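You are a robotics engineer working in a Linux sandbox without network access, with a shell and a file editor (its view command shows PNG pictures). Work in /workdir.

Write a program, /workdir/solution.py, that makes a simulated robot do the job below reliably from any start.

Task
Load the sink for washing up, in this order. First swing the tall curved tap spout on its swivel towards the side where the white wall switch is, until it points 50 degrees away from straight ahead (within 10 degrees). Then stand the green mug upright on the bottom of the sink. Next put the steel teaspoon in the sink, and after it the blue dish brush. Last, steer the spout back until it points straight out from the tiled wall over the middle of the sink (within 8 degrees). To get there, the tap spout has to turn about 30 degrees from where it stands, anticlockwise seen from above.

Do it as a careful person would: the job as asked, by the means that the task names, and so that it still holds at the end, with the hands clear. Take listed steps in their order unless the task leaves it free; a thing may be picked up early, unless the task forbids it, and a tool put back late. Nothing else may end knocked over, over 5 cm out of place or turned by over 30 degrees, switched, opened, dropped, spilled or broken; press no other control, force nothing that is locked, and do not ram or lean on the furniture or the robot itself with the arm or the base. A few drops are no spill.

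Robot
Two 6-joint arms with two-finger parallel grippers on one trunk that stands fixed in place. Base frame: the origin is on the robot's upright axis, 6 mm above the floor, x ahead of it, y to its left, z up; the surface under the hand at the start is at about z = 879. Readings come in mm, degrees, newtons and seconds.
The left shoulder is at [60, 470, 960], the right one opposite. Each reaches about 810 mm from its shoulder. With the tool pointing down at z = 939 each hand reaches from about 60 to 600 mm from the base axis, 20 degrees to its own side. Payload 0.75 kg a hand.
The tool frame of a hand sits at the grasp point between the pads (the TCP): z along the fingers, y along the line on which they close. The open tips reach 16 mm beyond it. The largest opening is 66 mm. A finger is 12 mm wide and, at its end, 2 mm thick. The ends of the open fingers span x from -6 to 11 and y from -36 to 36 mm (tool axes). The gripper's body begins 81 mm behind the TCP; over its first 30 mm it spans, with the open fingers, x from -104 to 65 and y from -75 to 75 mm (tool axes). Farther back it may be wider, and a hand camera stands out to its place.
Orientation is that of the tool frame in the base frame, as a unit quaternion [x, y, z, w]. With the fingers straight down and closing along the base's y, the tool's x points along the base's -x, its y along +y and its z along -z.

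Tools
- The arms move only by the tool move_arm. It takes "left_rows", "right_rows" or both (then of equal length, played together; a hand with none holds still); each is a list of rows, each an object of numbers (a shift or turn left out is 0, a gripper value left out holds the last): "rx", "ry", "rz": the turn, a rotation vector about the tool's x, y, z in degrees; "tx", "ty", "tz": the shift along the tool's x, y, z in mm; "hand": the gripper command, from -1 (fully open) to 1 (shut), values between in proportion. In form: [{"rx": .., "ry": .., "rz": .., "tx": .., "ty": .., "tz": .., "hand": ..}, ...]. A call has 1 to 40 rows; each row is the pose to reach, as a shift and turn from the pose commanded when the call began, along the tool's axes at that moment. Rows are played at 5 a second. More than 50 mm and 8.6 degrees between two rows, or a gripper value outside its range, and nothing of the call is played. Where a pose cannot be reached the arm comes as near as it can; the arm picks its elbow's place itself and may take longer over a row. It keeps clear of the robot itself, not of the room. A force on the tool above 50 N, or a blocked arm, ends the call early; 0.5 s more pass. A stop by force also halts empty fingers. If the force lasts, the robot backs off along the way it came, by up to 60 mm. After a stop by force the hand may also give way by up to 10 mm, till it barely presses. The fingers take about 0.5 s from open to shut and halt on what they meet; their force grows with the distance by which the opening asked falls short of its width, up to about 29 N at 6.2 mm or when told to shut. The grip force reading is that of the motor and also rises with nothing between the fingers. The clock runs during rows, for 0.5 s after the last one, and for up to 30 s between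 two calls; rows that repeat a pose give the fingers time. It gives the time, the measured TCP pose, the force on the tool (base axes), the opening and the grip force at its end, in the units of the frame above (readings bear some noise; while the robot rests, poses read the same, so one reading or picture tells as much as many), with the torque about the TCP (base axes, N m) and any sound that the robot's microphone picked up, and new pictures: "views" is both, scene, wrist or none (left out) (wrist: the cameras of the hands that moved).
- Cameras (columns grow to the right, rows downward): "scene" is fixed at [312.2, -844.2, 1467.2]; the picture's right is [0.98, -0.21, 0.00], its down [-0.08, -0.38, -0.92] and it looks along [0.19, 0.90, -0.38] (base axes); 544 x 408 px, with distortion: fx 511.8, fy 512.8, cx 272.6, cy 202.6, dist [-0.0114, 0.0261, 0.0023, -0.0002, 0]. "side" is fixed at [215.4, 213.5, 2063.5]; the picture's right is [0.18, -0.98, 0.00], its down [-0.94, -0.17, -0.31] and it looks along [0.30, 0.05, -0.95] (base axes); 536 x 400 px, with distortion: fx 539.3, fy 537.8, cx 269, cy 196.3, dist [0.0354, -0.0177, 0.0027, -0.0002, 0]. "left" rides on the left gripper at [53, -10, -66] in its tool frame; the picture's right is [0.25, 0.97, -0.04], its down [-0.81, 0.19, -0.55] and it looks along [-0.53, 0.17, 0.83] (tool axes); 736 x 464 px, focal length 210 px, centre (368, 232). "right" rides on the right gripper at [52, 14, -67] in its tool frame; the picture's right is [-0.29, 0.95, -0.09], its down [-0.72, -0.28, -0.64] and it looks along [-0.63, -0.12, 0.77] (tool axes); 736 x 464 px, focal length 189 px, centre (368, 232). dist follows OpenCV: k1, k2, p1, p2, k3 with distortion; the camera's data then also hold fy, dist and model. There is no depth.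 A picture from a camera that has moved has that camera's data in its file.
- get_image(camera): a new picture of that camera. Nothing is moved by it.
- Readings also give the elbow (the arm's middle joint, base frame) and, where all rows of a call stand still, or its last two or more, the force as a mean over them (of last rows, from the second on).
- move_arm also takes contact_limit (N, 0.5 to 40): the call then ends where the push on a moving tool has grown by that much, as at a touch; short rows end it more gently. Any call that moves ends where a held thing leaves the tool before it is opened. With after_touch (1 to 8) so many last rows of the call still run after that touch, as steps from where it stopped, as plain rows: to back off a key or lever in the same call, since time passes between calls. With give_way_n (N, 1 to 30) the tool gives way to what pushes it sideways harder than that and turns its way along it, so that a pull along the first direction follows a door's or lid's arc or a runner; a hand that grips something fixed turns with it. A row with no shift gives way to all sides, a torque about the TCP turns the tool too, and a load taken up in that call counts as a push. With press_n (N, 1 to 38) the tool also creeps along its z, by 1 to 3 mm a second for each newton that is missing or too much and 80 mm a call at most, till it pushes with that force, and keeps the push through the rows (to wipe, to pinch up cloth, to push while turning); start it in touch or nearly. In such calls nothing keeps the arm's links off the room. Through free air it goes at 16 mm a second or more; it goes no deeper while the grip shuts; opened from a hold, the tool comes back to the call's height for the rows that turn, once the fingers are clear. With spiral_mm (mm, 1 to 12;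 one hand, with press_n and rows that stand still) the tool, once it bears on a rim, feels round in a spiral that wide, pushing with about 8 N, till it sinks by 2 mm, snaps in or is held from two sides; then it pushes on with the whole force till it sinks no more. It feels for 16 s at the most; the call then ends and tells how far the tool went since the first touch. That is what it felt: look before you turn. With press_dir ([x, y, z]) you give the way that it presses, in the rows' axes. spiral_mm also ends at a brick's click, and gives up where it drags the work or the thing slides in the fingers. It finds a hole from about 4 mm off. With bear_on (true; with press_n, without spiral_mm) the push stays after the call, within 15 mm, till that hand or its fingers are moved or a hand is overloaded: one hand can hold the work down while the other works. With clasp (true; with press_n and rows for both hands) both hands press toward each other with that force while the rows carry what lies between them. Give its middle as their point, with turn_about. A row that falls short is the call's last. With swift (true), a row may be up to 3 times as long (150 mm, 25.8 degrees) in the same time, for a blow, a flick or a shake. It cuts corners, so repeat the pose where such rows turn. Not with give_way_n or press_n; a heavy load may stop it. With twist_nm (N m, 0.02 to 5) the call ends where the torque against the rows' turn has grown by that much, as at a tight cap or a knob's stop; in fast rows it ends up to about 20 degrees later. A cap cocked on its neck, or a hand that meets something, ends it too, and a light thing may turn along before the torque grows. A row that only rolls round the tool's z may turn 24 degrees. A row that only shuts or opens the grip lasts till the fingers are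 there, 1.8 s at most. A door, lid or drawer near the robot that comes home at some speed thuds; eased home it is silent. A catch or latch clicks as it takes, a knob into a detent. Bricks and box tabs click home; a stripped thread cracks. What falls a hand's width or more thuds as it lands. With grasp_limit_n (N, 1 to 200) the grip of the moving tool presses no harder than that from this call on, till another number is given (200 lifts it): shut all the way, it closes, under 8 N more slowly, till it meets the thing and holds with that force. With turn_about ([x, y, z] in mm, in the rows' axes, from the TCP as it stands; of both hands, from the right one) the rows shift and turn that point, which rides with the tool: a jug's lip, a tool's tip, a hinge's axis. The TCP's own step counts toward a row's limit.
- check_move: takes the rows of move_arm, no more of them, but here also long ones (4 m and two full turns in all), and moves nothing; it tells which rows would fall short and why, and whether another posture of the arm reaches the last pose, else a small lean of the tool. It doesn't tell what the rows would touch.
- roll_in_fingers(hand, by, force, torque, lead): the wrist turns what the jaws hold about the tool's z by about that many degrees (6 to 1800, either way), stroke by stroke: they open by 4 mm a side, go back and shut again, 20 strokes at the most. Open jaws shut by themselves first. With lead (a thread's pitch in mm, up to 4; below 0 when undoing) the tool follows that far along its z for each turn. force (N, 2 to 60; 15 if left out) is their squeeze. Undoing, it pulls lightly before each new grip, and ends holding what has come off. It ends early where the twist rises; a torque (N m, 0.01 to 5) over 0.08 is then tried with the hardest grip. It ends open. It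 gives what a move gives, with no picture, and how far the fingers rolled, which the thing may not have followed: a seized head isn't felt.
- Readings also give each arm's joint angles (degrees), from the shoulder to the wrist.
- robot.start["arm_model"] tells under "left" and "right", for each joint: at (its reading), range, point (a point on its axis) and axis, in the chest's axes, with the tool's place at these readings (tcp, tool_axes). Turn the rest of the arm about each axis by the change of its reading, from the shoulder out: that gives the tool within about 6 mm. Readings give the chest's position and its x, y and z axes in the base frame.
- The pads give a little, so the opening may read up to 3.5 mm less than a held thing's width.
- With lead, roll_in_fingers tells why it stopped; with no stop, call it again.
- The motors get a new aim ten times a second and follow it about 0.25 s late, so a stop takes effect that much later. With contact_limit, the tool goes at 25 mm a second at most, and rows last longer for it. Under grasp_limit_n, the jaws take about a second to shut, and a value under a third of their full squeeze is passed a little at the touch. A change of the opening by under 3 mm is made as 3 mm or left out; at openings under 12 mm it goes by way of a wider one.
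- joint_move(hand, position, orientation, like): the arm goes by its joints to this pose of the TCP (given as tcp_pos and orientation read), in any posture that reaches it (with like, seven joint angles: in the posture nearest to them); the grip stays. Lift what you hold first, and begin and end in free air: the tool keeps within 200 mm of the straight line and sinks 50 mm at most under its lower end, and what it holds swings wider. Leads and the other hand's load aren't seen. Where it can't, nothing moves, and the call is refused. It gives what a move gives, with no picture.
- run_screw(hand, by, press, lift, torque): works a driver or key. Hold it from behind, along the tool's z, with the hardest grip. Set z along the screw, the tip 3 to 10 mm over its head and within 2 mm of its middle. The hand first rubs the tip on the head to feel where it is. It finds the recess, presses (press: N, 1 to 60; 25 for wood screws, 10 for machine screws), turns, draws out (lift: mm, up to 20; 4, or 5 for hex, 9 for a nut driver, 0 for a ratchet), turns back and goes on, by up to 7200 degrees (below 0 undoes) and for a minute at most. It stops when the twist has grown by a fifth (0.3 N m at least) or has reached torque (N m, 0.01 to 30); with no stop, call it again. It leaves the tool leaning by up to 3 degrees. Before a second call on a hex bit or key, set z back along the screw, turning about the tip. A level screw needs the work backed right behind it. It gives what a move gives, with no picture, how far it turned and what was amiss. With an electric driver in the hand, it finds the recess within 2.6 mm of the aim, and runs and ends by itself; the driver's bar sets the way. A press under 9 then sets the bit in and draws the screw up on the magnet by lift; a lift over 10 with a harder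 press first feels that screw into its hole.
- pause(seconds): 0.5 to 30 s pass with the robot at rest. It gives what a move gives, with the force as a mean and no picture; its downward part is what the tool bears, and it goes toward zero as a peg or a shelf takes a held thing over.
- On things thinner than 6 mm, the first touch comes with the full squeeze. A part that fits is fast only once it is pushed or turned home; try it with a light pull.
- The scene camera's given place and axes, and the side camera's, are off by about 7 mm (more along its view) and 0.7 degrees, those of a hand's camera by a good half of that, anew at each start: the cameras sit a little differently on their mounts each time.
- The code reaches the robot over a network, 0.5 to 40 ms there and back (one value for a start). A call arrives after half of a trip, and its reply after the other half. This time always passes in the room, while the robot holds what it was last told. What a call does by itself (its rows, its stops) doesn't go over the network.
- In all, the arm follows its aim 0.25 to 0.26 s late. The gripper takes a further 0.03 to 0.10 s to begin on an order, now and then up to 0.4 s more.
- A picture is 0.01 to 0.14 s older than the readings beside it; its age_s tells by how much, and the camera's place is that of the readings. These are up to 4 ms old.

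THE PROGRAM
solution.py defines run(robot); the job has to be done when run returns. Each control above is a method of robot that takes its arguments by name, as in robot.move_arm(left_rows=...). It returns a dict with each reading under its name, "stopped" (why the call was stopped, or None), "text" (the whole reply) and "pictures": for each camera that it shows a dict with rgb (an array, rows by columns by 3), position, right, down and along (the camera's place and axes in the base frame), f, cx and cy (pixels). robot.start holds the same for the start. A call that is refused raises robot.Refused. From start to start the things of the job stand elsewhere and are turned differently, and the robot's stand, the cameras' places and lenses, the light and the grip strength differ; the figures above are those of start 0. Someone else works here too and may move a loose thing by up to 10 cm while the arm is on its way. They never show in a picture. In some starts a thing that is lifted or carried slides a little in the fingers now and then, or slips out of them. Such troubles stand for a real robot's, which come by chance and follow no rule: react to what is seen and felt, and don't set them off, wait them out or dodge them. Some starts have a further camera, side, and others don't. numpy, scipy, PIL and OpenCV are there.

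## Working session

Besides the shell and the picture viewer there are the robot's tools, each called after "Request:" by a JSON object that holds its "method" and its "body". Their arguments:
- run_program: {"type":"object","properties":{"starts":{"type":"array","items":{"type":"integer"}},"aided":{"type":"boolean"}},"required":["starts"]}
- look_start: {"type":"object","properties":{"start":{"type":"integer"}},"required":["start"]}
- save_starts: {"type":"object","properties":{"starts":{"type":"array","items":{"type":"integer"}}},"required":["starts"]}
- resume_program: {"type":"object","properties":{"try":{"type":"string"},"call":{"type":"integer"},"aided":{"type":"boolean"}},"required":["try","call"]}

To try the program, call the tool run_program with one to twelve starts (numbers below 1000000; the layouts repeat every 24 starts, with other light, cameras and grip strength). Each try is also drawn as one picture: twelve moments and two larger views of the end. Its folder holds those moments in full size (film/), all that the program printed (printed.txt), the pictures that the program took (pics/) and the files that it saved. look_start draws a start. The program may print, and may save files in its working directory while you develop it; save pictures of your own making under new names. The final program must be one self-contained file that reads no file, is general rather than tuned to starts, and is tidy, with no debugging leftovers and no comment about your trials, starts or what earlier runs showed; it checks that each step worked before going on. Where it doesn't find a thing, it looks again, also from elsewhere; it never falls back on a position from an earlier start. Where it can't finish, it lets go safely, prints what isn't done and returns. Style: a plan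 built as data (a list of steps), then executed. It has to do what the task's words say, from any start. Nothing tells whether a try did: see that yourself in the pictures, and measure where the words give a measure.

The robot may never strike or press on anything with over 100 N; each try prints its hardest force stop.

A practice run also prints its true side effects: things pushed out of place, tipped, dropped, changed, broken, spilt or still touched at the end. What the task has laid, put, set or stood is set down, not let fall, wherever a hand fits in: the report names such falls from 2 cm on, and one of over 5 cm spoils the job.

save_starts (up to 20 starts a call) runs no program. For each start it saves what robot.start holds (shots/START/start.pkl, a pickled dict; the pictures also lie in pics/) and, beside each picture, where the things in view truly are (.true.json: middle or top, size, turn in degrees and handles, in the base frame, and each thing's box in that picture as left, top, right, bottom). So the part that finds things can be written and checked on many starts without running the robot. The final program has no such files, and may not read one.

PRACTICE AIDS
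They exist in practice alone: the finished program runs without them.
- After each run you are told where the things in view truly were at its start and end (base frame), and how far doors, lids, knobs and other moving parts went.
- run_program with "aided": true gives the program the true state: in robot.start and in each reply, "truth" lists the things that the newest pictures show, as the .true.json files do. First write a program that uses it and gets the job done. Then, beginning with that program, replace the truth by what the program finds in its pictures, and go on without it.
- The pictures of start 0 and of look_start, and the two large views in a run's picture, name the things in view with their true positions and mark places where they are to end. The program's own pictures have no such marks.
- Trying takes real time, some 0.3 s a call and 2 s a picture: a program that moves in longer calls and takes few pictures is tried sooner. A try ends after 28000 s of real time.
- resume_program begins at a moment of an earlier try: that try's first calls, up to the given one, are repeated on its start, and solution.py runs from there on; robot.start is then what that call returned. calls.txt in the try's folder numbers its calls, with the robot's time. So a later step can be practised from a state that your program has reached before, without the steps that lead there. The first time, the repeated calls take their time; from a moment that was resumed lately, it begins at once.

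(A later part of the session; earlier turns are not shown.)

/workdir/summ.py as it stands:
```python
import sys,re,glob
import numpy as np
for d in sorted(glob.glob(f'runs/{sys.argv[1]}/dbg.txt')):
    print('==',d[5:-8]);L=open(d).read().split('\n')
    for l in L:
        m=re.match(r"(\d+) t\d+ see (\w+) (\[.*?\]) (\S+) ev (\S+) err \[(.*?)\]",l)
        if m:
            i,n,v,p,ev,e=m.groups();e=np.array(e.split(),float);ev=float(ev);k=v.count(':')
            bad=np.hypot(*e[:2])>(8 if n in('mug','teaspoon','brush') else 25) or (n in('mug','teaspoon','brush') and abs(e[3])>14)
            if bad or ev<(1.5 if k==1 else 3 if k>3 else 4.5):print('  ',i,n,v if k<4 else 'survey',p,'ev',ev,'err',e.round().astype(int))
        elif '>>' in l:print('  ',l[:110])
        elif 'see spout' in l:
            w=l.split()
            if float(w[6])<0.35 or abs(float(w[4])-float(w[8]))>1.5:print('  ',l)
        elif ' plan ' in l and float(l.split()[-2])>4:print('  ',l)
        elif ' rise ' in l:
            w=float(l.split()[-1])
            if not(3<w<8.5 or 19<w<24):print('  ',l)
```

```bash
cd /workdir && ls && wc -l src/*.py && python3 summ.py '018*' | head -100
```

```text
a.py
ba.py
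build.sh
cal_test.py
data
det_test.py
dev.py
edit.py
exp1.py
fake.py
fit.pkl
fit2.pkl
fitshape.py
fr.py
inh.py
kin0.py
lint.py
loc0.py
mkdata.py
mont.py
monte.py
o1.txt
o2.txt
old
pics
plan_test.py
reach_test.py
redo.py
redo2.py
reg.py
replay.py
runs
shots
showlog.py
slides.py
solution.py
sp_test.py
src
start0
steps.py
summ.py
survey_test.py
t.py
t2.py
tab.py
truthf.py
v
vis.py
   45 src/00_head.py
   70 src/10_geometry.py
   42 src/20_kinematics.py
   83 src/30_world.py
  249 src/40_camera.py
  221 src/50_sight.py
  266 src/60_arm.py
  232 src/70_planner.py
  258 src/80_job.py
   58 src/90_dev.py
 1524 total
== 018_start84
   24 bottle survey (-261,400,0|98) ev 2.1 err [-360 -275    0 -120]
   24 sponge survey (-259,506,0|82) ev 2.9 err [-3 -3  0 89]
   68 mug ['l68:150'] (-263,376,0|-34) ev 2.0 err [ 0  2  0 70]
   126 t292 >> stopped in row 7 (left hand): the held thing left the tool; the commanded pose is now the measured
   129 teaspoon ['l129:243'] (-137,441,0|12) ev 2.7 err [ -3   1   2 179]
   131 teaspoon ['l129:243', 'l131:327'] (-137,441,0|15) ev 3.4 err [  -3    1    2 -178]
   135 teaspoon ['l129:243', 'l131:327', 'r135:352'] (-137,441,0|15) ev 3.9 err [  -2    1    2 -178]
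   139 teaspoon ['l139:302'] (-144,440,0|14) ev 3.1 err [  -9    0    2 -179]
   141 teaspoon ['l139:303', 'l141:379'] (-142,440,0|13) ev 5.4 err [ -7   0   2 180]
   143 teaspoon ['l143:151'] (-141,440,0|12) ev 2.7 err [ -6   0   2 179]
   146 teaspoon ['l146:106'] (-142,440,0|12) ev 2.6 err [ -8  -1   2 179]
   162 teaspoon ['l162:234'] (-269,236,0|76) ev 3.6 err [   0    0    2 -179]
   166 teaspoon ['l162:235', 'r166:374'] (-270,235,0|76) ev 5.2 err [  -1   -1    2 -179]
   168 teaspoon ['r168:159'] (-270,228,0|76) ev 2.5 err [  -2   -8    2 -179]
   171 teaspoon ['r171:111'] (-271,227,0|76) ev 1.7 err [  -2   -8    2 -179]
   186 teaspoon ['r186:141'] (-43,68,-170|32) ev 4.1 err [  -5   -4    2 -179]
   190 t434 plan brush right (-36,-59,-170|-32) lean 10 cost 4.4 0.5s
   197 brush ['r197:107'] (-125,-300,0|-6) ev 3.0 err [-9 -1  0  0]
== 018_start87
   24 mug survey (-186,311,0|-51) ev 3.2 err [-10  -6   0  32]
   73 teaspoon ['l73:167'] (166,352,0|-22) ev 0.5 err [ 40 -30   0 -80]
   81 t177 plan teaspoon left (-267,177,0|83) lean 25 cost 4.7 2.2s
   116 t252 >> heard: thud
   116 t252 >> stopped in row 7 (right hand): the held thing left the tool; the commanded pose is now the measure
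   121 teaspoon ['l121:402'] (-122,138,-170|-88) ev 1.8 err [ -5   0   2 179]
   123 teaspoon ['l121:403', 'l123:433'] (-117,139,-170|-87) ev 4.4 err [ -1   1   2 179]
== 018_start88
   104 t254 rise right 28 tcp [ -40.  -373.7   45.6] err [-1.5  1.1 -4.5] w 15.7
== 018_start89
   46 mug ['l46:184'] (-117,393,0|-18) ev 1.4 err [ 2 -1  0 -2]
   48 mug ['l48:151'] (-119,393,0|145) ev 1.3 err [  0  -1   0 162]
   75 mug ['r75:199'] (-270,109,0|32) ev 4.0 err [ 0  0  0 22]
   152 brush ['r152:109'] (-208,-361,0|152) ev 3.2 err [ 8 -5  0  0]
== 018_start90
== 018_start91
   35 t84 see spout 50.2 ev 0.31 true 49.2
   90 teaspoon ['r86:245', 'l90:345'] (-266,97,0|-98) ev 4.4 err [1 0 0 0]
   97 teaspoon ['r97:174'] (-225,178,0|-91) ev 0.9 err [42 81  0  8]
   143 t312 rise right 28 tcp [-179.6 -393.8   51.7] err [ 0.7 -1.8  1.9] w 15.4
   155 t336 see spout 46.8 ev 0.38 true 49.2
== 018_start92
   43 t104 plan mug left (-62,153,-170|-165) lean 13 cost 4.7 5.7s
   64 mug ['l64:212'] (-57,145,-170|23) ev 2.8 err [   6   -2    0 -168]
   127 brush ['r127:108'] (-195,-363,0|-110) ev 2.7 err [3 9 2 0]
   130 t284 rise right 28 tcp [-196.  -370.2   49.8] err [ 0.8 -1.   0.3] w 16.3
== 018_start93
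   25 teaspoon survey (52,-264,0|-176) ev 2.7 err [  98 -580    0   72]
   141 brush ['r141:108'] (-44,-371,0|80) ev 3.3 err [0 9 0 1]
   144 t326 rise right 28 tcp [ -44.6 -387.    46.8] err [-0.2  1.1 -2.3] w 17.6
== 018_start94
   47 t115 plan mug right (40,134,-170|10) lean 18 cost 5.0 4.5s
   66 mug ['r66:214'] (43,137,-170|-8) ev 4.6 err [  2  -1   0 -22]
   84 t192 >> stopped in row 6 (left hand): the held thing left the tool; the commanded pose is now the measured 
   87 teaspoon ['l87:252'] (-21,342,0|-20) ev 4.0 err [ -1   1   2 179]
   91 teaspoon ['l87:252', 'r91:316'] (-21,342,0|-20) ev 4.4 err [ -1   1   2 179]
   95 teaspoon ['l95:166'] (-22,342,0|-19) ev 3.4 err [ -2   1   2 180]
   98 teaspoon ['l98:117'] (-25,343,0|-20) ev 1.9 err [ -6   2   2 179]
   113 teaspoon ['l113:250'] (-264,306,0|70) ev 3.3 err [   0    2    2 -180]
   117 teaspoon ['l113:250', 'r117:317'] (-264,305,0|70) ev 4.6 err [   0    1    2 -180]
   119 teaspoon ['r119:167'] (-265,302,0|70) ev 2.5 err [  -2   -2    2 -180]
   122 teaspoon ['r122:121'] (-266,301,0|71) ev 2.1 err [  -2   -3    2 -179]
   136 teaspoon ['r136:160'] (-56,39,-170|78) ev 2.4 err [  0  -5   2 180]
   150 t329 rise right 28 tcp [-197.7 -422.3   49.7] err [-1.2 -1.  -0.2] w 18.2
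== 018_start95
   24 bottle survey (116,807,0|89) ev 2.9 err [   6    4    0 -174]
   81 mug ['l81:148'] (-154,396,0|-152) ev 1.2 err [-1  3  0  3]
   108 mug ['r108:153'] (-276,161,0|144) ev 0.6 err [-1 -1  0  5]
   135 teaspoon ['l135:213'] (39,277,0|3) ev 2.6 err [  74 -103    0   84]
   141 teaspoon ['l141:189'] (-38,380,0|-80) ev 1.3 err [-3  0  0  1]
   143 teaspoon ['l141:189', 'l143:270'] (-37,380,0|-80) ev 4.4 err [-2  0  0  0]
   148 teaspoon ['l148:212'] (37,278,0|3) ev 2.7 err [  72 -102    0   84]
   154 teaspoon ['l154:199'] (-37,380,0|-80) ev 1.3 err [-1  0  0  0]
   156 teaspoon ['l154:199', 'l156:249'] (-37,380,0|-80) ev 4.1 err [-2 -1  0  0]
   164 teaspoon ['l164:213'] (36,277,0|4) ev 2.7 err [  71 -104    0   85]
   172 teaspoon ['l170:385', 'l172:528'] (176,149,0|-97) ev 2.1 err [ 211 -232    0  -16]
   240 t575 rise right 28 tcp [-194.1 -393.1   50.9] err [ 1.2 -0.8  1.4] w 17.2
```

```bash
cd /workdir && cat src/00_head.py src/30_world.py src/60_arm.py
```

```text
"""Load the sink: swing the spout aside, put in mug, teaspoon and brush, swing the spout back.

Lengths are in mm and angles in degrees. Unless a name says "base", poses are in the kitchen
frame: origin at counter height over the middle of the bowl, x towards the tiles, y to the left.
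"""
import contextlib
import copy
import itertools
import math
from collections import namedtuple

import cv2
import numpy as np
from numpy.linalg import norm
from scipy import ndimage
from scipy.spatial.transform import Rotation

# Shapes of the fixtures. Where they stand is found in the pictures.
COUNTER_FRONT, WALL, COUNTER_END = -315.5, 304.5, 930.0
RIM_FRONT, RIM_BACK, RIM_SIDE = -220.0, 283.0, 266.0
BOWL_TOP, BOWL_FLOOR, BOWL_DEPTH, BOWL_CORNER = (185.0, 232.5), (173.0, 218.0), 170.0, 45.0
DRAIN_X, DRAIN_RADIUS = 30.0, 44.5
TILE_WIDTH, TILE_HEIGHT, TILE_JOINT = 152.2, 78.5, -14.5
TAP_X, SPOUT_REACH, SPOUT_BEND, SPOUT_MOUTH = 235.0, 190.0, 256.0, 202.0

# Where the search for them begins: the counter's edge this far ahead of the robot, its top this high.
USUAL_GAP, USUAL_HEIGHT = 275.0, 884.0

# The arms.
HANDS = ("left", "right")
SHOULDER = {"left": np.array([60.0, 470.0, 959.9]), "right": np.array([60.0, -470.0, 959.9])}
JOINT_SIGN = {"left": np.array([-1, 1, 1, -1, 1, -1]), "right": np.ones(6)}
JOINT_LOW = np.array([-120.0, -60.0, 2.0, -120.0, 12.0, -172.0])
JOINT_HIGH = np.array([120.0, 69.0, 165.0, 120.0, 124.0, 172.0])
UPPER_ARM, ELBOW_OFFSET, FOREARM, HAND_LENGTH = 300.0, 59.55, 300.0, 199.8
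FINGER_TIP, WIDE_OPEN = 16.0, 66.0

# Draws the candidates that the searches and the planner choose from.
DICE = np.random.default_rng(0)


class Setback(Exception):
    """An attempt did not work out; the step may be tried again."""


# ---------------------------------------------------------------- the things and the room

Block = namedtuple("Block", "xs ys zs corner", defaults=(0.0,))

MUG_RADIUS, MUG_HEIGHT, MUG_WALL = 41.0, 92.0, 4.0
# Each shape in its own frame: z = 0 underneath, x towards the handle, bowl, head or the tiles. The cupboards
# include room for doors that stand ajar; the hands keep out of the unexplored space until it has been seen.
SHAPES = {
    "mug": (Block((-41, 41), (-41, 41), (0, 92), 41), Block((41, 78), (-7, 7), (20, 82))),
    "teaspoon": (Block((-68, 25), (-6, 6), (0, 7)), Block((25, 68), (-14, 14), (0, 7))),
    "brush": (Block((-125, 75), (-12, 12), (0, 36)), Block((75, 125), (-25, 25), (0, 40), 25)),
    "sponge": (Block((-47, 47), (-33, 33), (0, 34)),),
    "bottle": (Block((-60, 60), (-60, 60), (0, 275), 60),),
    "rack": (Block((-160, 160), (-210, 210), (0, 127), 25),),
    "spout": (Block((-202, 12), (-12, 12), (SPOUT_MOUTH, 363)),),
    "tap": (Block((-25, 25), (-85, 25), (0, 170)), Block((-12, 12), (-12, 12), (0, 260), 12)),
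    "cupboards": (Block((-185, WALL), (205, 950), (470, 1200)), Block((-200, WALL), (-1500, -560), (470, 1200))),
    "unexplored": (Block((-30, WALL), (-1500, 950), (0, 365)), Block((COUNTER_FRONT, WALL), (-1500, 950), (0, 125))),
}


def outline_distance(points, centre, half, corner):
    """Signed distance in plan from a rectangle with rounded corners."""
    x = np.abs(points[..., 0] - centre[0]) - half[0] + corner
    y = np.abs(points[..., 1] - centre[1]) - half[1] + corner
    return np.hypot(np.maximum(x, 0), np.maximum(y, 0)) + np.minimum(np.maximum(x, y), 0) - corner


def shape_distance(name, frame, points):
    local = apply(inverse(frame), points)
    nearest = np.inf
    for block in SHAPES[name]:
        centre, half = np.mean(block[:3], 1), np.ptp(block[:3], 1) / 2
        flat = outline_distance(local, centre, half, block.corner)
        tall = np.abs(local[..., 2] - centre[2]) - half[2]
        nearest = np.minimum(nearest, np.hypot(np.maximum(flat, 0), np.maximum(tall, 0))
                             + np.minimum(np.maximum(flat, tall), 0))
    return nearest


def shape_points(name):
    parts = []
    for block in SHAPES[name]:
        if block.corner:
            parts += [ring(block.corner, z, 10) + (np.mean(block.xs), 0, 0) for z in block.zs]
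        else:
            parts.append(box_points(*block[:3], pitch=42))
    return np.vstack(parts)


def inside_bowl(points):
    """How far inside the bowl's wall the points are, in plan."""
    taper = np.clip(-points[..., 2] / BOWL_DEPTH, 0, 1) * (BOWL_TOP[1] - BOWL_FLOOR[1])
    return -outline_distance(points, (0, 0), BOWL_TOP, BOWL_CORNER) - taper


def in_sink(frame):
    return frame[2, 3] < -60 and inside_bowl(frame[:3, 3]) > 0


def spout_frame(angle):
    return shift(TAP_X) @ turn("z", angle)


class Room:
    """What is believed to stand where, and how far points keep from it."""

    def __init__(self):
        self.frames = {"tap": shift(TAP_X), "cupboards": np.eye(4), "unexplored": np.eye(4)}

    def distance(self, points, skip=None, landing=False):
        """With landing, the surface right under the points does not count."""
        inside = inside_bowl(points)
        height = points[..., 2] + (45 if landing else 0)
        nearest = np.where(height > 0, np.hypot(height, np.maximum(inside, 0)),
                           np.minimum(np.maximum(inside, height), height + BOWL_DEPTH))
        nearest = np.minimum(nearest, np.minimum(WALL - points[..., 0], COUNTER_END - points[..., 1]))
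        for name, frame in self.frames.items():
            if name != skip:
                nearest = np.minimum(nearest, shape_distance(name, frame, points))
        return nearest


# ---------------------------------------------------------------- moving an arm

GRIPPER_POINTS = np.vstack([box_points(*box) for box in GRIPPER_BOXES])
GRIPPER_CORNERS = np.vstack([box_points(*box, pitch=200) for box in GRIPPER_BOXES])
FOREARM_POINTS, FOREARM_RADIUS = np.linspace((0, 0, 0), (FOREARM, 0, 0), 9), 32.0
JOINT_FRICTION = np.array([0.2, 1.0, 0.45, 0.1, 0.26, 0.22])
MIN_CLEARANCE, MIN_REACH, PRESS_DEPTH = 11.0, 4.0, 7.0

Load = namedtuple("Load", "name grasp source")


def joint_sag(joints):
    """How far the arm's own weight bends the soft joints."""
    level = math.cos(math.radians(joints[1] + joints[2] + joints[4] - 90))
    return np.array([0, 0.67 + 1.05 * math.sin(math.radians(joints[1] + 11)) + 0.24 * level, 0.37, 0, 0.35 * level, 0])


def finger_row(width):
    return {"hand": float(1 - 2 * width / WIDE_OPEN)}


def straight(first, last):
    step = step_between(first, last)
    count = int(max(norm(step[:3]) / 12, norm(step[3:]) / 3)) + 2
    return np.array([nudged(first, step * part) for part in np.linspace(0, 1, count)])


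def by_joints(first, last):
    return np.linspace(first, last, int(np.abs(last - first).max() / 2) + 2)


class Arm:
    """Plans and plays the motions of one arm; paths are arrays of joint angles."""

    def __init__(self, hand, link, calibration, room):
        self.hand, self.link, self.calibration, self.room = hand, link, calibration, room
        self.aim = self.joints()
        self.commanded = tool_in_base(hand, self.aim)
        self.drag = np.zeros(6)
        self.trim = np.zeros(6)
        self.load = None
        self.way_back = None
        self.trail = []

    def joints(self):
        return self.link.joints(self.hand)

    def width(self):
        return self.link.reading[self.hand + "_gripper_width"]

    def tool(self, joints=None):
        return self.calibration.tool(self.hand, self.joints() if joints is None else joints)

    def shoulder(self):
        return apply(inverse(self.calibration.kitchen()), SHOULDER[self.hand])

    def solve(self, tools):
        """Joint angles for tool poses, and the reach in hand: negative where a joint is past its end."""
        joints, reach = joints_for(self.hand, self.calibration.kitchen() @ tools)
        joints = joints - self.calibration.offsets(self.hand)
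        allowed = np.all((joints > JOINT_LOW) & (joints < JOINT_HIGH), -1)
        return joints, np.where(allowed, reach, np.minimum(reach, -1))

    def clearance(self, joints, opening, skip=None, landing=False, body=GRIPPER_POINTS):
        """The least distance between arm and room, for each posture."""
        tools = self.tool(joints)
        fingers = np.vstack(both_fingers(FINGER_BLADE, opening) + both_fingers(FINGER_ROOT[3::7], opening))
        forearm = spread(self.calibration.elbow(self.hand, joints), FOREARM_POINTS)
        return np.minimum.reduce([self.room.distance(spread(tools, body), skip).min(-1),
                                  self.room.distance(spread(tools, fingers), skip, landing).min(-1) + 4,
                                  self.room.distance(forearm, skip).min(-1) - FOREARM_RADIUS])

    def path_clearance(self, path):
        clear = self.clearance(path, self.width())
        if self.load:
            carried = spread(self.tool(path) @ inverse(self.load.grasp), shape_points(self.load.name))
            clear = np.minimum(clear, self.room.distance(carried).min(-1))
        return clear

    def within_reach(self, tools):
        """The poses, drawn towards the shoulder as far as the arm's length demands."""
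        tools = np.array(tools)
        for _ in range(4):
            short = np.maximum(MIN_REACH - joints_for(self.hand, self.calibration.kitchen() @ tools)[1], 0)
            tools[..., :2, 3] += unit(self.shoulder()[:2] - tools[..., :2, 3]) * short[..., None]
        return tools

    def postures_near(self, tools):
        """Joint angles that come close to the poses, or None where a joint ends too early for that."""
        exact = self.solve(self.within_reach(tools))[0]
        postures = np.clip(exact, JOINT_LOW, JOINT_HIGH)
        return postures if np.abs(postures - exact).max() < 7 else None

    def line(self, first, last):
        """The path along a straight line, or None where the joints do not allow it."""
        path = self.postures_near(straight(first, last))
        return path if path is not None and np.abs(np.diff(path, axis=0)).max() < 30 else None

    def ways_out(self, joints):
        """Paths that leave a posture: towards rest, or upwards, plumb or at a slant, and then inwards."""
        start = self.tool(joints)
        inward = self.shoulder()[:2] - start[:2, 3]
        heights = [z - start[2, 3] for z in (60, 105, 150, 195) if z > start[2, 3] + 10]
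        drifts = [(0, 0)] + ([unit(inward) * 55, (-55, 0), (0, 50), (0, -50)] if start[2, 3] < 0 else [])
        ways = [joints[None], by_joints(joints, self.rest_posture())]
        for drift, height in [((0, 0), 0)] + list(itertools.product(drifts, heights)):
            top = self.within_reach(shift(*drift, height) @ start)
            rise = self.line(start, top)
            for pull in (0, 90, 200):
                if rise is not None and norm(inward) - pull > 200 and (pull < 100 or not any(drift)):
                    back = self.line(top, shift(*unit(inward) * pull) @ top)
                    if back is not None:
                        ways.append(np.vstack([rise, back]))
        return ways

    def path_cost(self, path, ends):
        """Length, plus prices on carrying over the floor and on passing closer than the route's ends demand."""
        places = self.tool(path)[:, :3, 3]
        clear = self.path_clearance(path)
        least, wanted = MIN_CLEARANCE + 4, 40.0
        for place, room_there in ends:
            away = norm(places - place, axis=1)
            least = np.minimum(least, room_there - 5 + 0.05 * np.maximum(away - 170, 0))
            wanted = np.minimum(wanted, room_there + 0.5 * away)
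        if np.any(clear < least):
            return np.inf
        over_floor = (places[1:, 0] < COUNTER_FRONT + 30) & (self.load is not None)
        return norm(np.diff(places, axis=0), axis=1) @ (1 + 3 * over_floor) + np.maximum(wanted - clear, 0).max() ** 2

    def route(self, goal):
        """The best clear path from the present posture to the goal posture."""
        ends = [(self.tool(end)[:3, 3], self.path_clearance(end[None])[0]) for end in (self.aim, goal)]
        retraced = [np.vstack([*self.trail[first:], self.aim])[::-1] for first in range(len(self.trail))]
        outs, ins = ([(self.path_cost(way, ends), way) for way in ways]
                     for ways in (self.ways_out(self.aim) + retraced, self.ways_out(goal)))
        pairs = [(out_cost + in_cost, norm(self.tool(out[-1])[:3, 3] - self.tool(back[-1])[:3, 3]), out, back)
                 for out_cost, out in outs for in_cost, back in ins]
        best, best_cost = None, np.inf
        for cost, gap, out, back in sorted(pairs, key=lambda pair: pair[0] + pair[1]):
            if cost + gap >= best_cost:
                break
            across = by_joints(out[-1], back[-1])
            cost += self.path_cost(across, ends)
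            if cost < best_cost:
                best, best_cost = np.vstack([out, across, back[::-1]]), cost
        if best is None:
            raise Setback(f"no clear way for the {self.hand} arm")
        return best

    def paced(self, path, pace):
        """The path resampled into rows of at most pace mm that start and end gently."""
        tools = self.tool(path)
        steps = np.array([step_between(a, b) for a, b in zip(tools, tools[1:])])
        effort = np.maximum.reduce([norm(steps[:, :3], axis=1) / pace, norm(steps[:, 3:], axis=1) / 5.5,
                                    np.abs(np.diff(path, axis=0)).max(1) / 7])
        run_up = np.concatenate([[0], np.cumsum(effort + 1e-6)])
        count = int(math.ceil(run_up[-1])) + 2
        speed = np.minimum(np.minimum(np.arange(1, count + 1), np.arange(count, 0, -1)), 3)
        marks = np.cumsum(speed) / speed.sum() * run_up[-1]
        return np.stack([np.interp(marks, run_up, column) for column in path.T], 1)

    def play(self, path, pace=32.0):
        """Follows a path, leaning into the joints' friction and sag. A stop raises Setback."""
        path = np.vstack([self.aim, path])
        postures = self.paced(path, pace)
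        for part in np.array_split(postures, math.ceil(len(postures) / 36)):
            commands = [self.commanded]
            for posture in part:
                self.drag = np.clip(self.drag + (posture - self.aim) / 0.15, -1, 1)
                self.aim = posture
                command = tool_in_base(self.hand, posture - joint_sag(posture) + JOINT_FRICTION * self.drag + self.trim)
                last, step = commands[-1], step_between(commands[-1], command)
                pieces = int(max(norm(step[:3]) / 48, norm(step[3:]) / 8)) + 1
                commands += [nudged(last, step * (piece + 1) / pieces) for piece in range(pieces)]
            for first in range(1, len(commands), 40):
                self.send(commands[first:first + 40])
        self.trail = self.trail[-2:] + [path]

    def move(self, rows, **options):
        stopped = self.link.call("move_arm", **{self.hand + "_rows": rows}, **options)["stopped"]
        if stopped:
            self.aim, self.trim, self.trail = self.joints(), np.zeros(6), []
            self.commanded = tool_in_base(self.hand, self.aim)
            raise Setback(f"the {self.hand} arm {stopped}")

    def send(self, commands):
        steps = [step_between(np.eye(4), inverse(self.commanded) @ command) for command in commands]
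        self.move([dict(zip(("tx", "ty", "tz", "rx", "ry", "rz"), step.tolist())) for step in steps])
        self.commanded = commands[-1]

    def go_to(self, posture):
        path, self.trim = self.route(posture), np.zeros(6)
        self.play(path, 24.0 if self.load else 34.0)

    def travel(self, tool):
        goal = self.postures_near(tool)
        if goal is None:
            raise Setback(f"a pose is out of the {self.hand} arm's reach")
        self.go_to(goal)

    def slide(self, tool, pace=14.0):
        path = self.line(self.tool(self.aim), tool)
        if path is None:
            raise Setback(f"a straight move is out of the {self.hand} arm's reach")
        self.play(path, pace)

    def settle(self):
        """Trims the command until the hand, in free air, rests where it is meant to."""
        for _ in range(2):
            if norm(self.tool()[:3, 3] - self.tool(self.aim)[:3, 3]) < 5:
                return
            self.trim = np.clip(self.trim + self.aim - self.joints(), -2.5, 2.5)
            self.play(self.aim[None])

    def press(self, rows):
        """Plays rows under a light downward push. Gives how far the hand sank."""
        height = self.tool()[2, 3]
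        self.move(rows, press_n=4.5, press_dir=(-self.commanded[2, :3]).tolist())
        sunk = height - self.tool()[2, 3]
        self.aim, self.commanded = self.joints(), shift(z=-sunk) @ self.commanded
        return sunk

    def touch_down(self, limit):
        """Creeps down until the hand, or what it holds, bears on something."""
        lowest = self.tool()[2, 3] - limit
        self.press([{}] * 6)
        while self.press([{}] * 5) > 1.5:
            if self.tool()[2, 3] < lowest:
                raise Setback(f"the {self.hand} hand felt no surface under it")
        self.commanded = shift(z=-PRESS_DEPTH) @ self.commanded

    def open_to(self, width):
        self.move([finger_row(width), {}])

    def anchor(self):
        """States the commanded pose outright, since pressing and stops leave it only roughly known."""
        with contextlib.suppress(Setback):
            self.link.call("joint_move", hand=self.hand, position=self.commanded[:3, 3].tolist(),
                           orientation=Rotation.from_matrix(self.commanded[:3, :3]).as_quat().tolist(),
                           like=np.insert(self.aim * JOINT_SIGN[self.hand], 2, 0.0).tolist())

    def rise(self, height):
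        self.slide(shift(z=height) @ self.tool(self.aim), 9.0)
        self.anchor()

    def let_go(self):
        """Opens the fingers, and leaves by the way back (an opening and a shift) where one is noted."""
        way_back, self.way_back, self.load = self.way_back, None, None
        if way_back:
            opening, offset = way_back
            self.open_to(opening)
            self.slide(shift(*offset) @ self.tool(self.aim), 10.0)
            self.anchor()
        if self.width() < WIDE_OPEN - 3:
            self.open_to(WIDE_OPEN)

    def rest_posture(self):
        return joints_for(self.hand, shift(*SHOULDER[self.hand]) @ shift(215, 0, 130) @ turn("y", 180))[0]

    def park(self):
        rest = self.rest_posture()
        if np.abs(self.aim - rest).max() > 1:
            self.go_to(rest)
            self.anchor()
```

```bash
cd /workdir && cat src/70_planner.py src/80_job.py
```

```text
# ---------------------------------------------------------------- choosing grasps and places

# The openings to take and to release a thing with, the widths that a proper hold reads between, and
# the heights over the grasp at which the hand halts on its way down to look once more.
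Handling = namedtuple("Handling", "opening release thinnest thickest halts")
HANDLING = {"mug": Handling(50.0, 30.0, 0.6, 12.0, (38, 0)), "teaspoon": Handling(44.0, 24.0, 1.0, 16.0, (16,)),
            "brush": Handling(50.0, 38.0, 6.0, 28.0, (32, 0))}
HOVER, RELAY_COST, DOWN = 65.0, 7.0, turn("y", 180)

# One way to move a thing: the arm, the tool's pose in the thing's frame before and after the fingers
# have squared the thing up, the frame it ends in, and whether it can be taken so where it now is.
Transfer = namedtuple("Transfer", "arm take grasp target cost direct")


def grasps_on(name, count=36000):
    """Tool poses in the thing's frame before and after closing, and how little each one is liked.

    The later two thirds lean and skew far, for a thing at the end of the arm's reach.
    """
    along, roll, skew = DICE.triangular(-1, 0, 1, (3, count))
    lean = DICE.triangular(-20, 3, 36, count) if name == "mug" else DICE.triangular(-35, 10, 50, count)
    far = np.arange(count) >= count // 3
    lean[far], skew[far] = DICE.uniform((25, -1.15), (47, 1.15), (far.sum(), 2)).T
    slant = np.abs(np.sin(np.radians(lean)))
    leaning = turn("z", 180.0 * DICE.integers(2, size=count)) @ DOWN @ turn("y", -lean)
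    if name == "mug":
        on_rim = shift(MUG_RADIUS - MUG_WALL / 2, 0, MUG_HEIGHT - 14 + 12 * slant)
        grasps = turn("z", DICE.uniform(48, 312, count)) @ on_rim @ turn("z", 90) @ leaning @ shift(-2)
        return grasps, grasps, (lean / 9) ** 2
    if name == "brush":
        tips, most_roll, most_skew = shift(35 * along - 5, 0, 5 + 6 * slant), 30, 22
        liking = (lean / 30) ** 2 + 6 * roll ** 2
    else:
        tips, most_roll, most_skew = shift(10 * along - 4, 0, 6 * slant), 9, 45
        liking = (lean / 25) ** 2 + 4 * roll ** 2
    leaning = turn("x", most_roll * roll) @ leaning @ shift(-1, 0, -FINGER_TIP)
    askew = turn("z", most_skew * skew * np.abs(skew) ** 0.5)
    return tips @ askew @ leaning, tips @ leaning, liking + along ** 2 + 8 * np.abs(skew) ** 3


def workable(arm, tools):
    """The indices of the poses that the arm can take, and also rise and sink a little from."""
    joints, reach = arm.solve(tools)
    able = np.flatnonzero((reach > MIN_REACH) & (np.abs(joints[:, 3]) < 60) & (np.abs(joints[:, 5]) < 158))
    for rise in (25, -10):
        able = able[arm.solve(shift(z=rise) @ tools[able])[1] > MIN_REACH - 1]
    return able


def pose_costs(arm, name, tools, opening, body=GRIPPER_POINTS):
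    """How awkward it is to hold the thing with the tool in each pose; infinite where it cannot be done."""
    costs, able = np.full(len(tools), np.inf), workable(arm, tools)
    if len(able):
        joints, reach = arm.solve(tools[able])
        clear = arm.clearance(joints, opening, name, True, body)
        cost = ((np.maximum(34 - clear, 0) / 12) ** 2 + (np.maximum(24 - reach, 0) / 18) ** 2
                + (joints[:, 3] / 30) ** 2 + (joints[:, 5] / 140) ** 2)
        costs[able] = np.where(clear > MIN_CLEARANCE, cost, np.inf)
    return costs


def pick_costs(arm, name, frames, grasps):
    return pose_costs(arm, name, frames @ grasps, HANDLING[name].opening)


def standing_costs(room, name, frames):
    """How cramped the thing would be in each frame."""
    clear = room.distance(spread(frames, shape_points(name)), name, True).min(-1)
    return np.where(clear > 14, (np.maximum(34 - clear, 0) / 14) ** 2, np.inf)


def best_of_each_cell(cells, costs):
    """The index of the cheapest possible member of each cell, cheapest first."""
    order = np.argsort(costs)
    best = order[np.sort(np.unique(cells[order], axis=0, return_index=True)[1])]
    return best[np.isfinite(costs[best])]


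def holding(arms, name):
    return [arm for arm in arms if arm.load and arm.load.name == name]


def grasp_choices(arm, room, name):
    """What grasps_on gives, and how awkward each grasp is to take where the thing now is."""
    if holding([arm], name):
        return arm.load.grasp[None], arm.load.grasp[None], np.zeros(1), np.zeros(1)
    takes, grasps, liking = grasps_on(name)
    picking = np.full(len(takes), np.inf)
    if name in room.frames:
        tools = room.frames[name] @ takes
        for batch in np.array_split(workable(arm, tools), 12):
            if np.isfinite(picking).sum() < 300:
                picking[batch] = pose_costs(arm, name, tools[batch], HANDLING[name].opening)
    kept = np.isfinite(picking) | (np.arange(len(takes)) < 1000)
    return takes[kept], grasps[kept], liking[kept], picking[kept]


def sink_transfers(arms, room, name, count=40000, keep=70):
    """Varied ways to put the thing on the sink's floor; those that are not direct need a relay first."""
    transfers = []
    for arm in holding(arms, name) or arms:
        takes, grasps, liking, picking = grasp_choices(arm, room, name)
        direct = picking < RELAY_COST
        getting = liking + np.minimum(picking, RELAY_COST)
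        odds = np.exp(-getting / 3)
        odds /= np.where(direct, odds[direct].sum(), odds[~direct].sum())
        which = DICE.choice(len(grasps), count, p=odds / odds.sum())
        x, y = (DICE.uniform(25 - half, half - 25, count) for half in BOWL_FLOOR)
        targets = shift(x, y, -BOWL_DEPTH) @ turn("z", DICE.uniform(0, 360, count))
        tools = targets @ grasps[which]
        rough = pose_costs(arm, name, tools, HANDLING[name].release, GRIPPER_CORNERS)
        able = np.flatnonzero(np.isfinite(rough))
        if not len(able):
            continue
        from_drain = norm(spread(targets[able], shape_points(name))[..., :2] - (DRAIN_X, 0), axis=-1).min(-1)
        on_drain = np.clip((DRAIN_RADIUS + 12 - from_drain) / 12, 0, 1) * (2 if name == "brush" else 30)
        base = getting[which[able]] + standing_costs(room, name, targets[able]) + on_drain
        cells = np.c_[targets[able, :2, 3] // 35, np.rint(targets[able, :2, 0] * (0.7 if name == "mug" else 1.2))]
        best = best_of_each_cell(cells, base + rough[able])
        if len(best) > keep:
            best = best[np.unique((np.linspace(0, 1, keep) ** 2 * (len(best) - 1)).astype(int))]
        costs = base[best] + pose_costs(arm, name, tools[able[best]], HANDLING[name].release)
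        overhead = arm.solve(arm.within_reach(shift(z=190) @ tools[able[best]]))[0]
        costs += (np.maximum(35 - arm.clearance(overhead, HANDLING[name].release, name), 0) / 22) ** 2
        transfers += [Transfer(arm, takes[which[i]], grasps[which[i]], targets[i], cost, direct[which[i]])
                      for i, cost in zip(able[best], costs) if np.isfinite(cost)]
    return transfers


def crowding(name, transfers, later_name, later_transfers):
    """For each pair, how much the first thing would be in the way of setting down the later one."""
    fingers = np.vstack(both_fingers(FINGER_BLADE, HANDLING[later_name].release)
                        + both_fingers(FINGER_ROOT, HANDLING[later_name].release))
    points = np.array([np.vstack([apply(later.target @ later.grasp, np.vstack([GRIPPER_POINTS, fingers])),
                                  apply(later.target, shape_points(later_name))]) for later in later_transfers])
    clear = np.array([shape_distance(name, first.target, points).min(-1) for first in transfers])
    return np.where(clear > 16, (np.maximum(45 - clear, 0) / 14) ** 2, 40.0)


def ranked_sink_transfers(arms, room, name, later_names):
    """The ways into the sink, best first, counting the room that each leaves for the things that follow."""
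    choices = [(each, sink_transfers(arms, room, each)) for each in [name, *later_names]]
    if not choices[0][1]:
        return []
    choices = [choice for choice in choices if choice[1]]
    grid = np.ix_(*[range(len(transfers)) for _, transfers in choices])
    total = 0.0
    for i, (each, transfers) in enumerate(choices):
        total = total + np.array([transfer.cost for transfer in transfers])[grid[i]]
        for j in range(i + 1, len(choices)):
            total = total + crowding(each, transfers, *choices[j])[grid[i], grid[j]]
    return [choices[0][1][i] for i in np.argsort(total.reshape(len(total), -1).min(1))]


def counter_frames(room, name, count=6000):
    """Free places on the bare counter, clear of its front edge and of the sink's rim, with their costs."""
    x = np.where(DICE.random(count) < 0.6, DICE.uniform(-275, -260, count), DICE.uniform(-270, 50, count))
    frames = shift(x, DICE.uniform(-480, 480, count)) @ turn("z", DICE.uniform(0, 360, count))
    points = spread(frames, ring(MUG_RADIUS - 6, 0, 12) if name == "mug" else shape_points(name))
    off_rim = outline_distance(points, ((RIM_FRONT + RIM_BACK) / 2, 0), ((RIM_BACK - RIM_FRONT) / 2, RIM_SIDE), 15)
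    margin = np.minimum(off_rim, points[..., 0] - COUNTER_FRONT).min(-1)
    costs = standing_costs(room, name, frames) + (np.maximum(25 - margin, 0) / 15) ** 2
    free = (margin > 9) & np.isfinite(costs)
    return frames[free], costs[free]


def relays(arms, room, name, onward):
    """Moves to a place on the counter from which the onward transfer can take the thing, best first."""
    frames, costs = counter_frames(room, name)
    costs = costs + 2 * pick_costs(onward.arm, name, frames, onward.grasp)
    best = best_of_each_cell(np.c_[frames[:, :2, 3] // (60, 25), np.rint(frames[:, :2, 0] * 0.9)], costs)
    frames, costs = frames[best], costs[best]
    moves = []
    for arm in holding(arms, name) or arms:
        takes, grasps, liking, picking = grasp_choices(arm, room, name)
        for i in np.argsort(liking + picking)[:60]:
            if len(frames) and np.isfinite(picking[i]):
                total = costs + pose_costs(arm, name, frames @ grasps[i], HANDLING[name].release)
                cost = liking[i] + picking[i] + total.min()
                moves.append(Transfer(arm, takes[i], grasps[i], frames[total.argmin()], cost, True))
    return sorted((move for move in moves if np.isfinite(move.cost)), key=lambda move: move.cost)


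def choose_transfer(arms, room, name, later_names):
    """The next move of a thing: into the sink, or else to where a hand can take it on from; None if there is none."""
    for transfer in ranked_sink_transfers(arms, room, name, later_names)[:12]:
        moves = [transfer] if transfer.direct else relays(arms, room, name, transfer)
        if moves:
            return moves[0]
    return None


def viewpoints(arm, point, away, used, count=600):
    """Costs and tool poses for a steep, close view of the point that is unlike those used."""
    lean, swing, roll, distance = DICE.uniform((0, -40, -100, 0.85 * away), (55, 40, 100, 560), (count, 4)).T
    facing = turn("z", heading(point - arm.shoulder()) + swing) @ turn("y", 180 - lean) @ turn("z", roll)
    tools = shift(*point) @ facing @ shift(0.2 * distance - 50, 0, 68 - 0.98 * distance)
    joints, reach = arm.solve(tools)
    costs = (distance / away) ** 2 + (lean / 45) ** 2 + (roll / 200) ** 2
    costs += (np.maximum(tools[:, 2, 3] - 280, 0) / 80) ** 2
    for tool in used:
        costs += 3 * np.exp(-(norm(tools[:, :3, 3] - tool[:3, 3], axis=1) / 110) ** 2)
        costs += np.maximum(tools[:, :3, 0] @ tool[:3, 0], 0) ** 2
    able = (reach > 2 * MIN_REACH) & (tools[:, 2, 3] > 140)
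    if able.any():
        able[able] = arm.clearance(joints[able], WIDE_OPEN) > 40
    return zip(costs[able], tools[able])


def spout_arc(grip, first, last):
    """The tool poses that carry a grip on the spout from one angle to another."""
    return spout_frame(np.linspace(first, last, int(abs(last - first) / 2) + 2)) @ grip


def choose_spout_grip(arms, first, goal):
    """An arm, a grip on the spout's hanging end, and the angle to which that one grip can carry it."""
    options = []
    for arm, askew, dip in itertools.product(arms, range(-100, 101, 10), (0, 10, 20, 30)):
        grip = shift(-SPOUT_REACH, 0, SPOUT_MOUTH + 36) @ turn("z", askew) @ turn("y", 90 + dip) @ shift(z=8)
        for share, penalty in ((1.0, 0), (0.75, 7), (0.5, 8), (0.25, 12)):
            last = first + share * (goal - first)
            arc = spout_arc(grip, first, last)
            joints, reach = arm.solve(np.vstack([arc[[0, -1]] @ shift(z=-HOVER), arc]))
            if reach.min() > MIN_REACH and arm.clearance(joints, WIDE_OPEN, "spout").min() > 25:
                cost = ((askew / 40) ** 2 + (max(40 - reach.min(), 0) / 20) ** 2 + ((dip - 20) / 30) ** 2
                        + (np.abs(joints[:, 3]).max() / 80) ** 2 + (max(30 - joints[:, 4].min(), 0) / 12) ** 2)
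                options.append((cost + penalty, arm, grip, last))
    if not options:
        raise Setback("the spout is out of reach")
    return min(options, key=lambda option: option[0])[1:]


# ---------------------------------------------------------------- looking for things

SPOUT_SPOT = np.array([TAP_X - 150, 0, 220])
SURVEY_SPOTS = np.array([(-130, -400, 0), (-20, -620, 0), (-170, 400, 0), (30, 420, 0), (70, 720, 130)], float)
SEARCH_SPOTS = surface_under([(x, y, 0) for x in (-200, 50) for y in (380, -380, 120, -120, 600)])
# How much evidence it takes to look closer at a thing, to reckon with it, and to reach for it.
HINT, LIKELY, PROOF = 1.2, 3.0, 4.2
SPOUT_PROOF, FIXTURE_PROOF = 0.22, 200.0


class Lookout:
    """Points the hands' cameras at things, and keeps the room up to date with what they show."""

    def __init__(self, link, calibration, room, arms):
        self.link, self.calibration, self.room, self.arms = link, calibration, room, arms

    def snap(self, camera):
        view = View(camera, self.link.picture(camera), self.link)
        self.calibration.absorb(view)
        return view

    def look_at(self, spot, away, used):
        """A view of the spot from a pose unlike those in the list used, which it joins."""
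        options = [(cost, arm, tool) for arm in self.arms for cost, tool in viewpoints(arm, spot, away, used)]
        for _, arm, tool in sorted(options, key=lambda option: option[0])[:6]:
            make_way(self.arms, arm)
            with contextlib.suppress(Setback):
                arm.travel(tool)
                used.append(tool)
                return self.snap(arm.hand)
        raise Setback("a place could not be looked at")

    def find_fixtures(self, cameras):
        """Places the sink and the counter, then draws the arms back, which also gives a next attempt new views."""
        score = self.calibration.start_from([View(camera, self.link.picture(camera), self.link) for camera in cameras])
        make_way(self.arms, None)
        if score < FIXTURE_PROOF:
            raise Setback("the sink and the counter were not recognised")
        for camera in sorted(set(cameras) - set(HANDS)):
            self.snap(camera)

    def survey(self):
        """Notes where the spout, the things to load and those in their way are; each round adds new views."""
        self.find_spout()
        frames, views, spots, used = self.room.frames, [], [], []
        for _ in range(3):
            missing = [name for name in LOOKS if name not in frames]
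            if not missing:
                break
            for spot in SURVEY_SPOTS:
                views.append(self.look_at(spot, 380, used))
                spots.append(spot)
            for name in missing:
                frame, evidence = recognise(self.room, name, views, spots, 240)
                if evidence > LIKELY:
                    frames[name] = frame
        frames.pop("unexplored", None)
        for name in HANDLING:
            if name not in frames:
                self.find(name)

    def find_spout(self, arm=None):
        """The spout's angle, first as the arm sees it from where it is."""
        used = []
        for attempt in range(4):
            view = self.snap(arm.hand) if arm and not attempt else self.look_at(SPOUT_SPOT, 260, used)
            angle, evidence = recognise_spout(view)
            if evidence > SPOUT_PROOF:
                self.room.frames["spout"] = spout_frame(angle)
                return angle
        raise Setback("the spout was not found")

    def find(self, name):
        """Looks where the thing was last known, then further and further afield, until several views agree."""
        spots = SEARCH_SPOTS
        if name in self.room.frames:
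            last = surface_under(self.room.frames[name][:3, 3])
            spots = [last, *spots[np.argsort(norm(spots - last, axis=1))]]
        used = []
        for spot in spots:
            views, aims = [], [spot]
            while len(views) < 3:
                views.append(self.look_at(aims[-1], 280, used))
                frame, evidence = recognise(self.room, name, views, aims, 200)
                if evidence > PROOF and len(views) > 1:
                    self.room.frames[name] = frame
                    return frame
                if evidence < HINT * len(views):
                    break
                aims.append(frame[:3, 3])
        self.room.frames.pop(name, None)
        raise Setback(f"the {name} was not found")

    def still_there(self, name, arm, leeway):
        """Whether the arm, from where it is, sees the thing within leeway of its known place; corrects that place."""
        known = self.room.frames[name]
        frame, evidence = recognise(self.room, name, [self.snap(arm.hand)], [known[:3, 3]], 120)
        if evidence < 0.3:
            return False
        self.room.frames[name] = pose(known[:3, :3], frame[:3, 3]) if name == "mug" else frame
        return norm(landmarks(self.room.frames[name]) - landmarks(known)) < leeway


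def make_way(arms, working):
    for arm in arms:
        if arm is not working:
            arm.park()


# ---------------------------------------------------------------- the job

class Job:
    """The actions that the plan's steps call for. Each one raises Setback unless it has seen its result."""

    def __init__(self, robot):
        link, calibration, self.room = Link(robot), Calibration(), Room()
        self.cameras = list(robot.start["pictures"])
        self.arms = [Arm(hand, link, calibration, self.room) for hand in HANDS]
        self.lookout = Lookout(link, calibration, self.room, self.arms)

    def look_around(self):
        self.lookout.find_fixtures(self.cameras)
        self.lookout.survey()

    def swing(self, goal):
        for _ in range(5):
            angle = heading(self.room.frames["spout"][:3, 0])
            if abs(angle - goal) < 3.5:
                return
            arm, grip, last = choose_spout_grip(self.arms, angle, goal)
            make_way(self.arms, arm)
            for _ in range(2):
                arm.travel(spout_frame(angle) @ grip @ shift(z=-HOVER))
                arm.settle()
                angle, expected = self.lookout.find_spout(arm), angle
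                if abs(angle - expected) < 3:
                    break
            tool = spout_frame(angle) @ grip
            arm.way_back = (WIDE_OPEN, -HOVER * tool[:3, 2])
            arm.slide(tool)
            arm.open_to(0)
            if not 14 < arm.width() < 28:
                raise Setback("the fingers missed the spout")
            arc = spout_arc(grip, angle, last)
            arm.play(arm.solve(arc)[0], 8.0)
            arm.way_back = (WIDE_OPEN, -HOVER * arc[-1, :3, 2])
            self.room.frames["spout"] = spout_frame(last)
            arm.let_go()
            self.lookout.find_spout(arm)
        raise Setback("the spout did not follow")

    def load(self, name, *later_names):
        for _ in range(4):
            landed = not holding(self.arms, name) and in_sink(self.lookout.find(name))
            transfer = choose_transfer(self.arms, self.room, name, later_names)
            if transfer is None and landed:
                print(f"The {name} is in the sink, where no hand can take it again.")
                return
            if transfer is None:
                raise Setback(f"no way was found to bring the {name} into the sink")
            if not transfer.arm.load:
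                self.pick_up(name, transfer)
            self.set_down(transfer.arm, transfer.target)
            if in_sink(transfer.target):
                if self.lookout.still_there(name, transfer.arm, 30) or in_sink(self.lookout.find(name)):
                    return
        raise Setback(f"the {name} has not reached the sink")

    def pick_up(self, name, transfer):
        arm, handling, frames = transfer.arm, HANDLING[name], self.room.frames
        make_way(self.arms, arm)
        arm.travel(frames[name] @ transfer.take @ shift(z=-HOVER))
        self.check_place(name, arm)
        arm.open_to(handling.opening)
        for height in handling.halts:
            arm.way_back = (handling.opening, (0, 0, HOVER - height))
            arm.slide(shift(z=height) @ frames[name] @ transfer.take, 10.0)
            self.check_place(name, arm)
        if name == "teaspoon":
            arm.touch_down(45)
            arm.press([row for width in (26, 16, 0) for row in (finger_row(width), {}, {})])
        else:
            arm.open_to(0)
        if not handling.thinnest < arm.width() < handling.thickest:
            raise Setback(f"the fingers did not get a proper hold of the {name}")
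        arm.load, arm.way_back = Load(name, transfer.grasp, frames.pop(name)), None
        arm.rise(28)

    def set_down(self, arm, target):
        name, grasp, _ = arm.load
        self.check_grip(arm)
        arm.travel(shift(z=26) @ target @ grasp)
        arm.settle()
        self.check_grip(arm)
        arm.touch_down(60)
        self.room.frames[name] = target
        arm.way_back = (HANDLING[name].release, (0, 0, 60))
        arm.let_go()

    def check_place(self, name, arm):
        arm.settle()
        if not self.lookout.still_there(name, arm, 12):
            raise Setback(f"the {name} is not where it was")

    def check_grip(self, arm):
        if arm.load and arm.width() < HANDLING[arm.load.name].thinnest:
            name, arm.load = arm.load.name, None
            self.room.frames[name] = shift(*surface_under(arm.tool()[:3, 3]))
            raise Setback(f"the {name} slipped out of the fingers")

    def free_hands(self):
        """Brings each hand that holds nothing clear of what it was at."""
        for arm in self.arms:
            with contextlib.suppress(Setback):
                self.check_grip(arm)
            if not arm.load:
                arm.let_go()

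    def carry_out(self, step):
        for _ in range(7):
            try:
                self.free_hands()
                step.action(self, *step.arguments)
                return True
            except Setback as setback:
                print(f"Setback while trying to {step.wording}: {setback}")
        return False

    def withdraw(self):
        """Sets down whatever is still held, and takes the hands clear."""
        for arm in self.arms:
            if arm.load:
                with contextlib.suppress(Setback):
                    self.set_down(arm, arm.load.source)
            with contextlib.suppress(Setback):
                if arm.load:
                    arm.touch_down(400)
                    arm.way_back = (HANDLING[arm.load.name].release, (0, 0, 60))
                arm.let_go()
                arm.park()


Step = namedtuple("Step", "wording action arguments")
PLAN = [
    Step("look over the sink and the counter", Job.look_around, ()),
    Step("swing the spout 50 degrees towards the wall switch", Job.swing, (50.0,)),
    Step("stand the mug in the sink", Job.load, ("mug", "teaspoon", "brush")),
    Step("put the teaspoon in the sink", Job.load, ("teaspoon", "brush")),
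    Step("put the dish brush in the sink", Job.load, ("brush",)),
    Step("swing the spout back over the middle of the sink", Job.swing, (0.0,)),
]


def run(robot):
    job = Job(robot)
    undone = list(itertools.dropwhile(job.carry_out, PLAN))
    job.withdraw()
    print("Not done: " + "; ".join(step.wording for step in undone) if undone else "All steps are done.")
```

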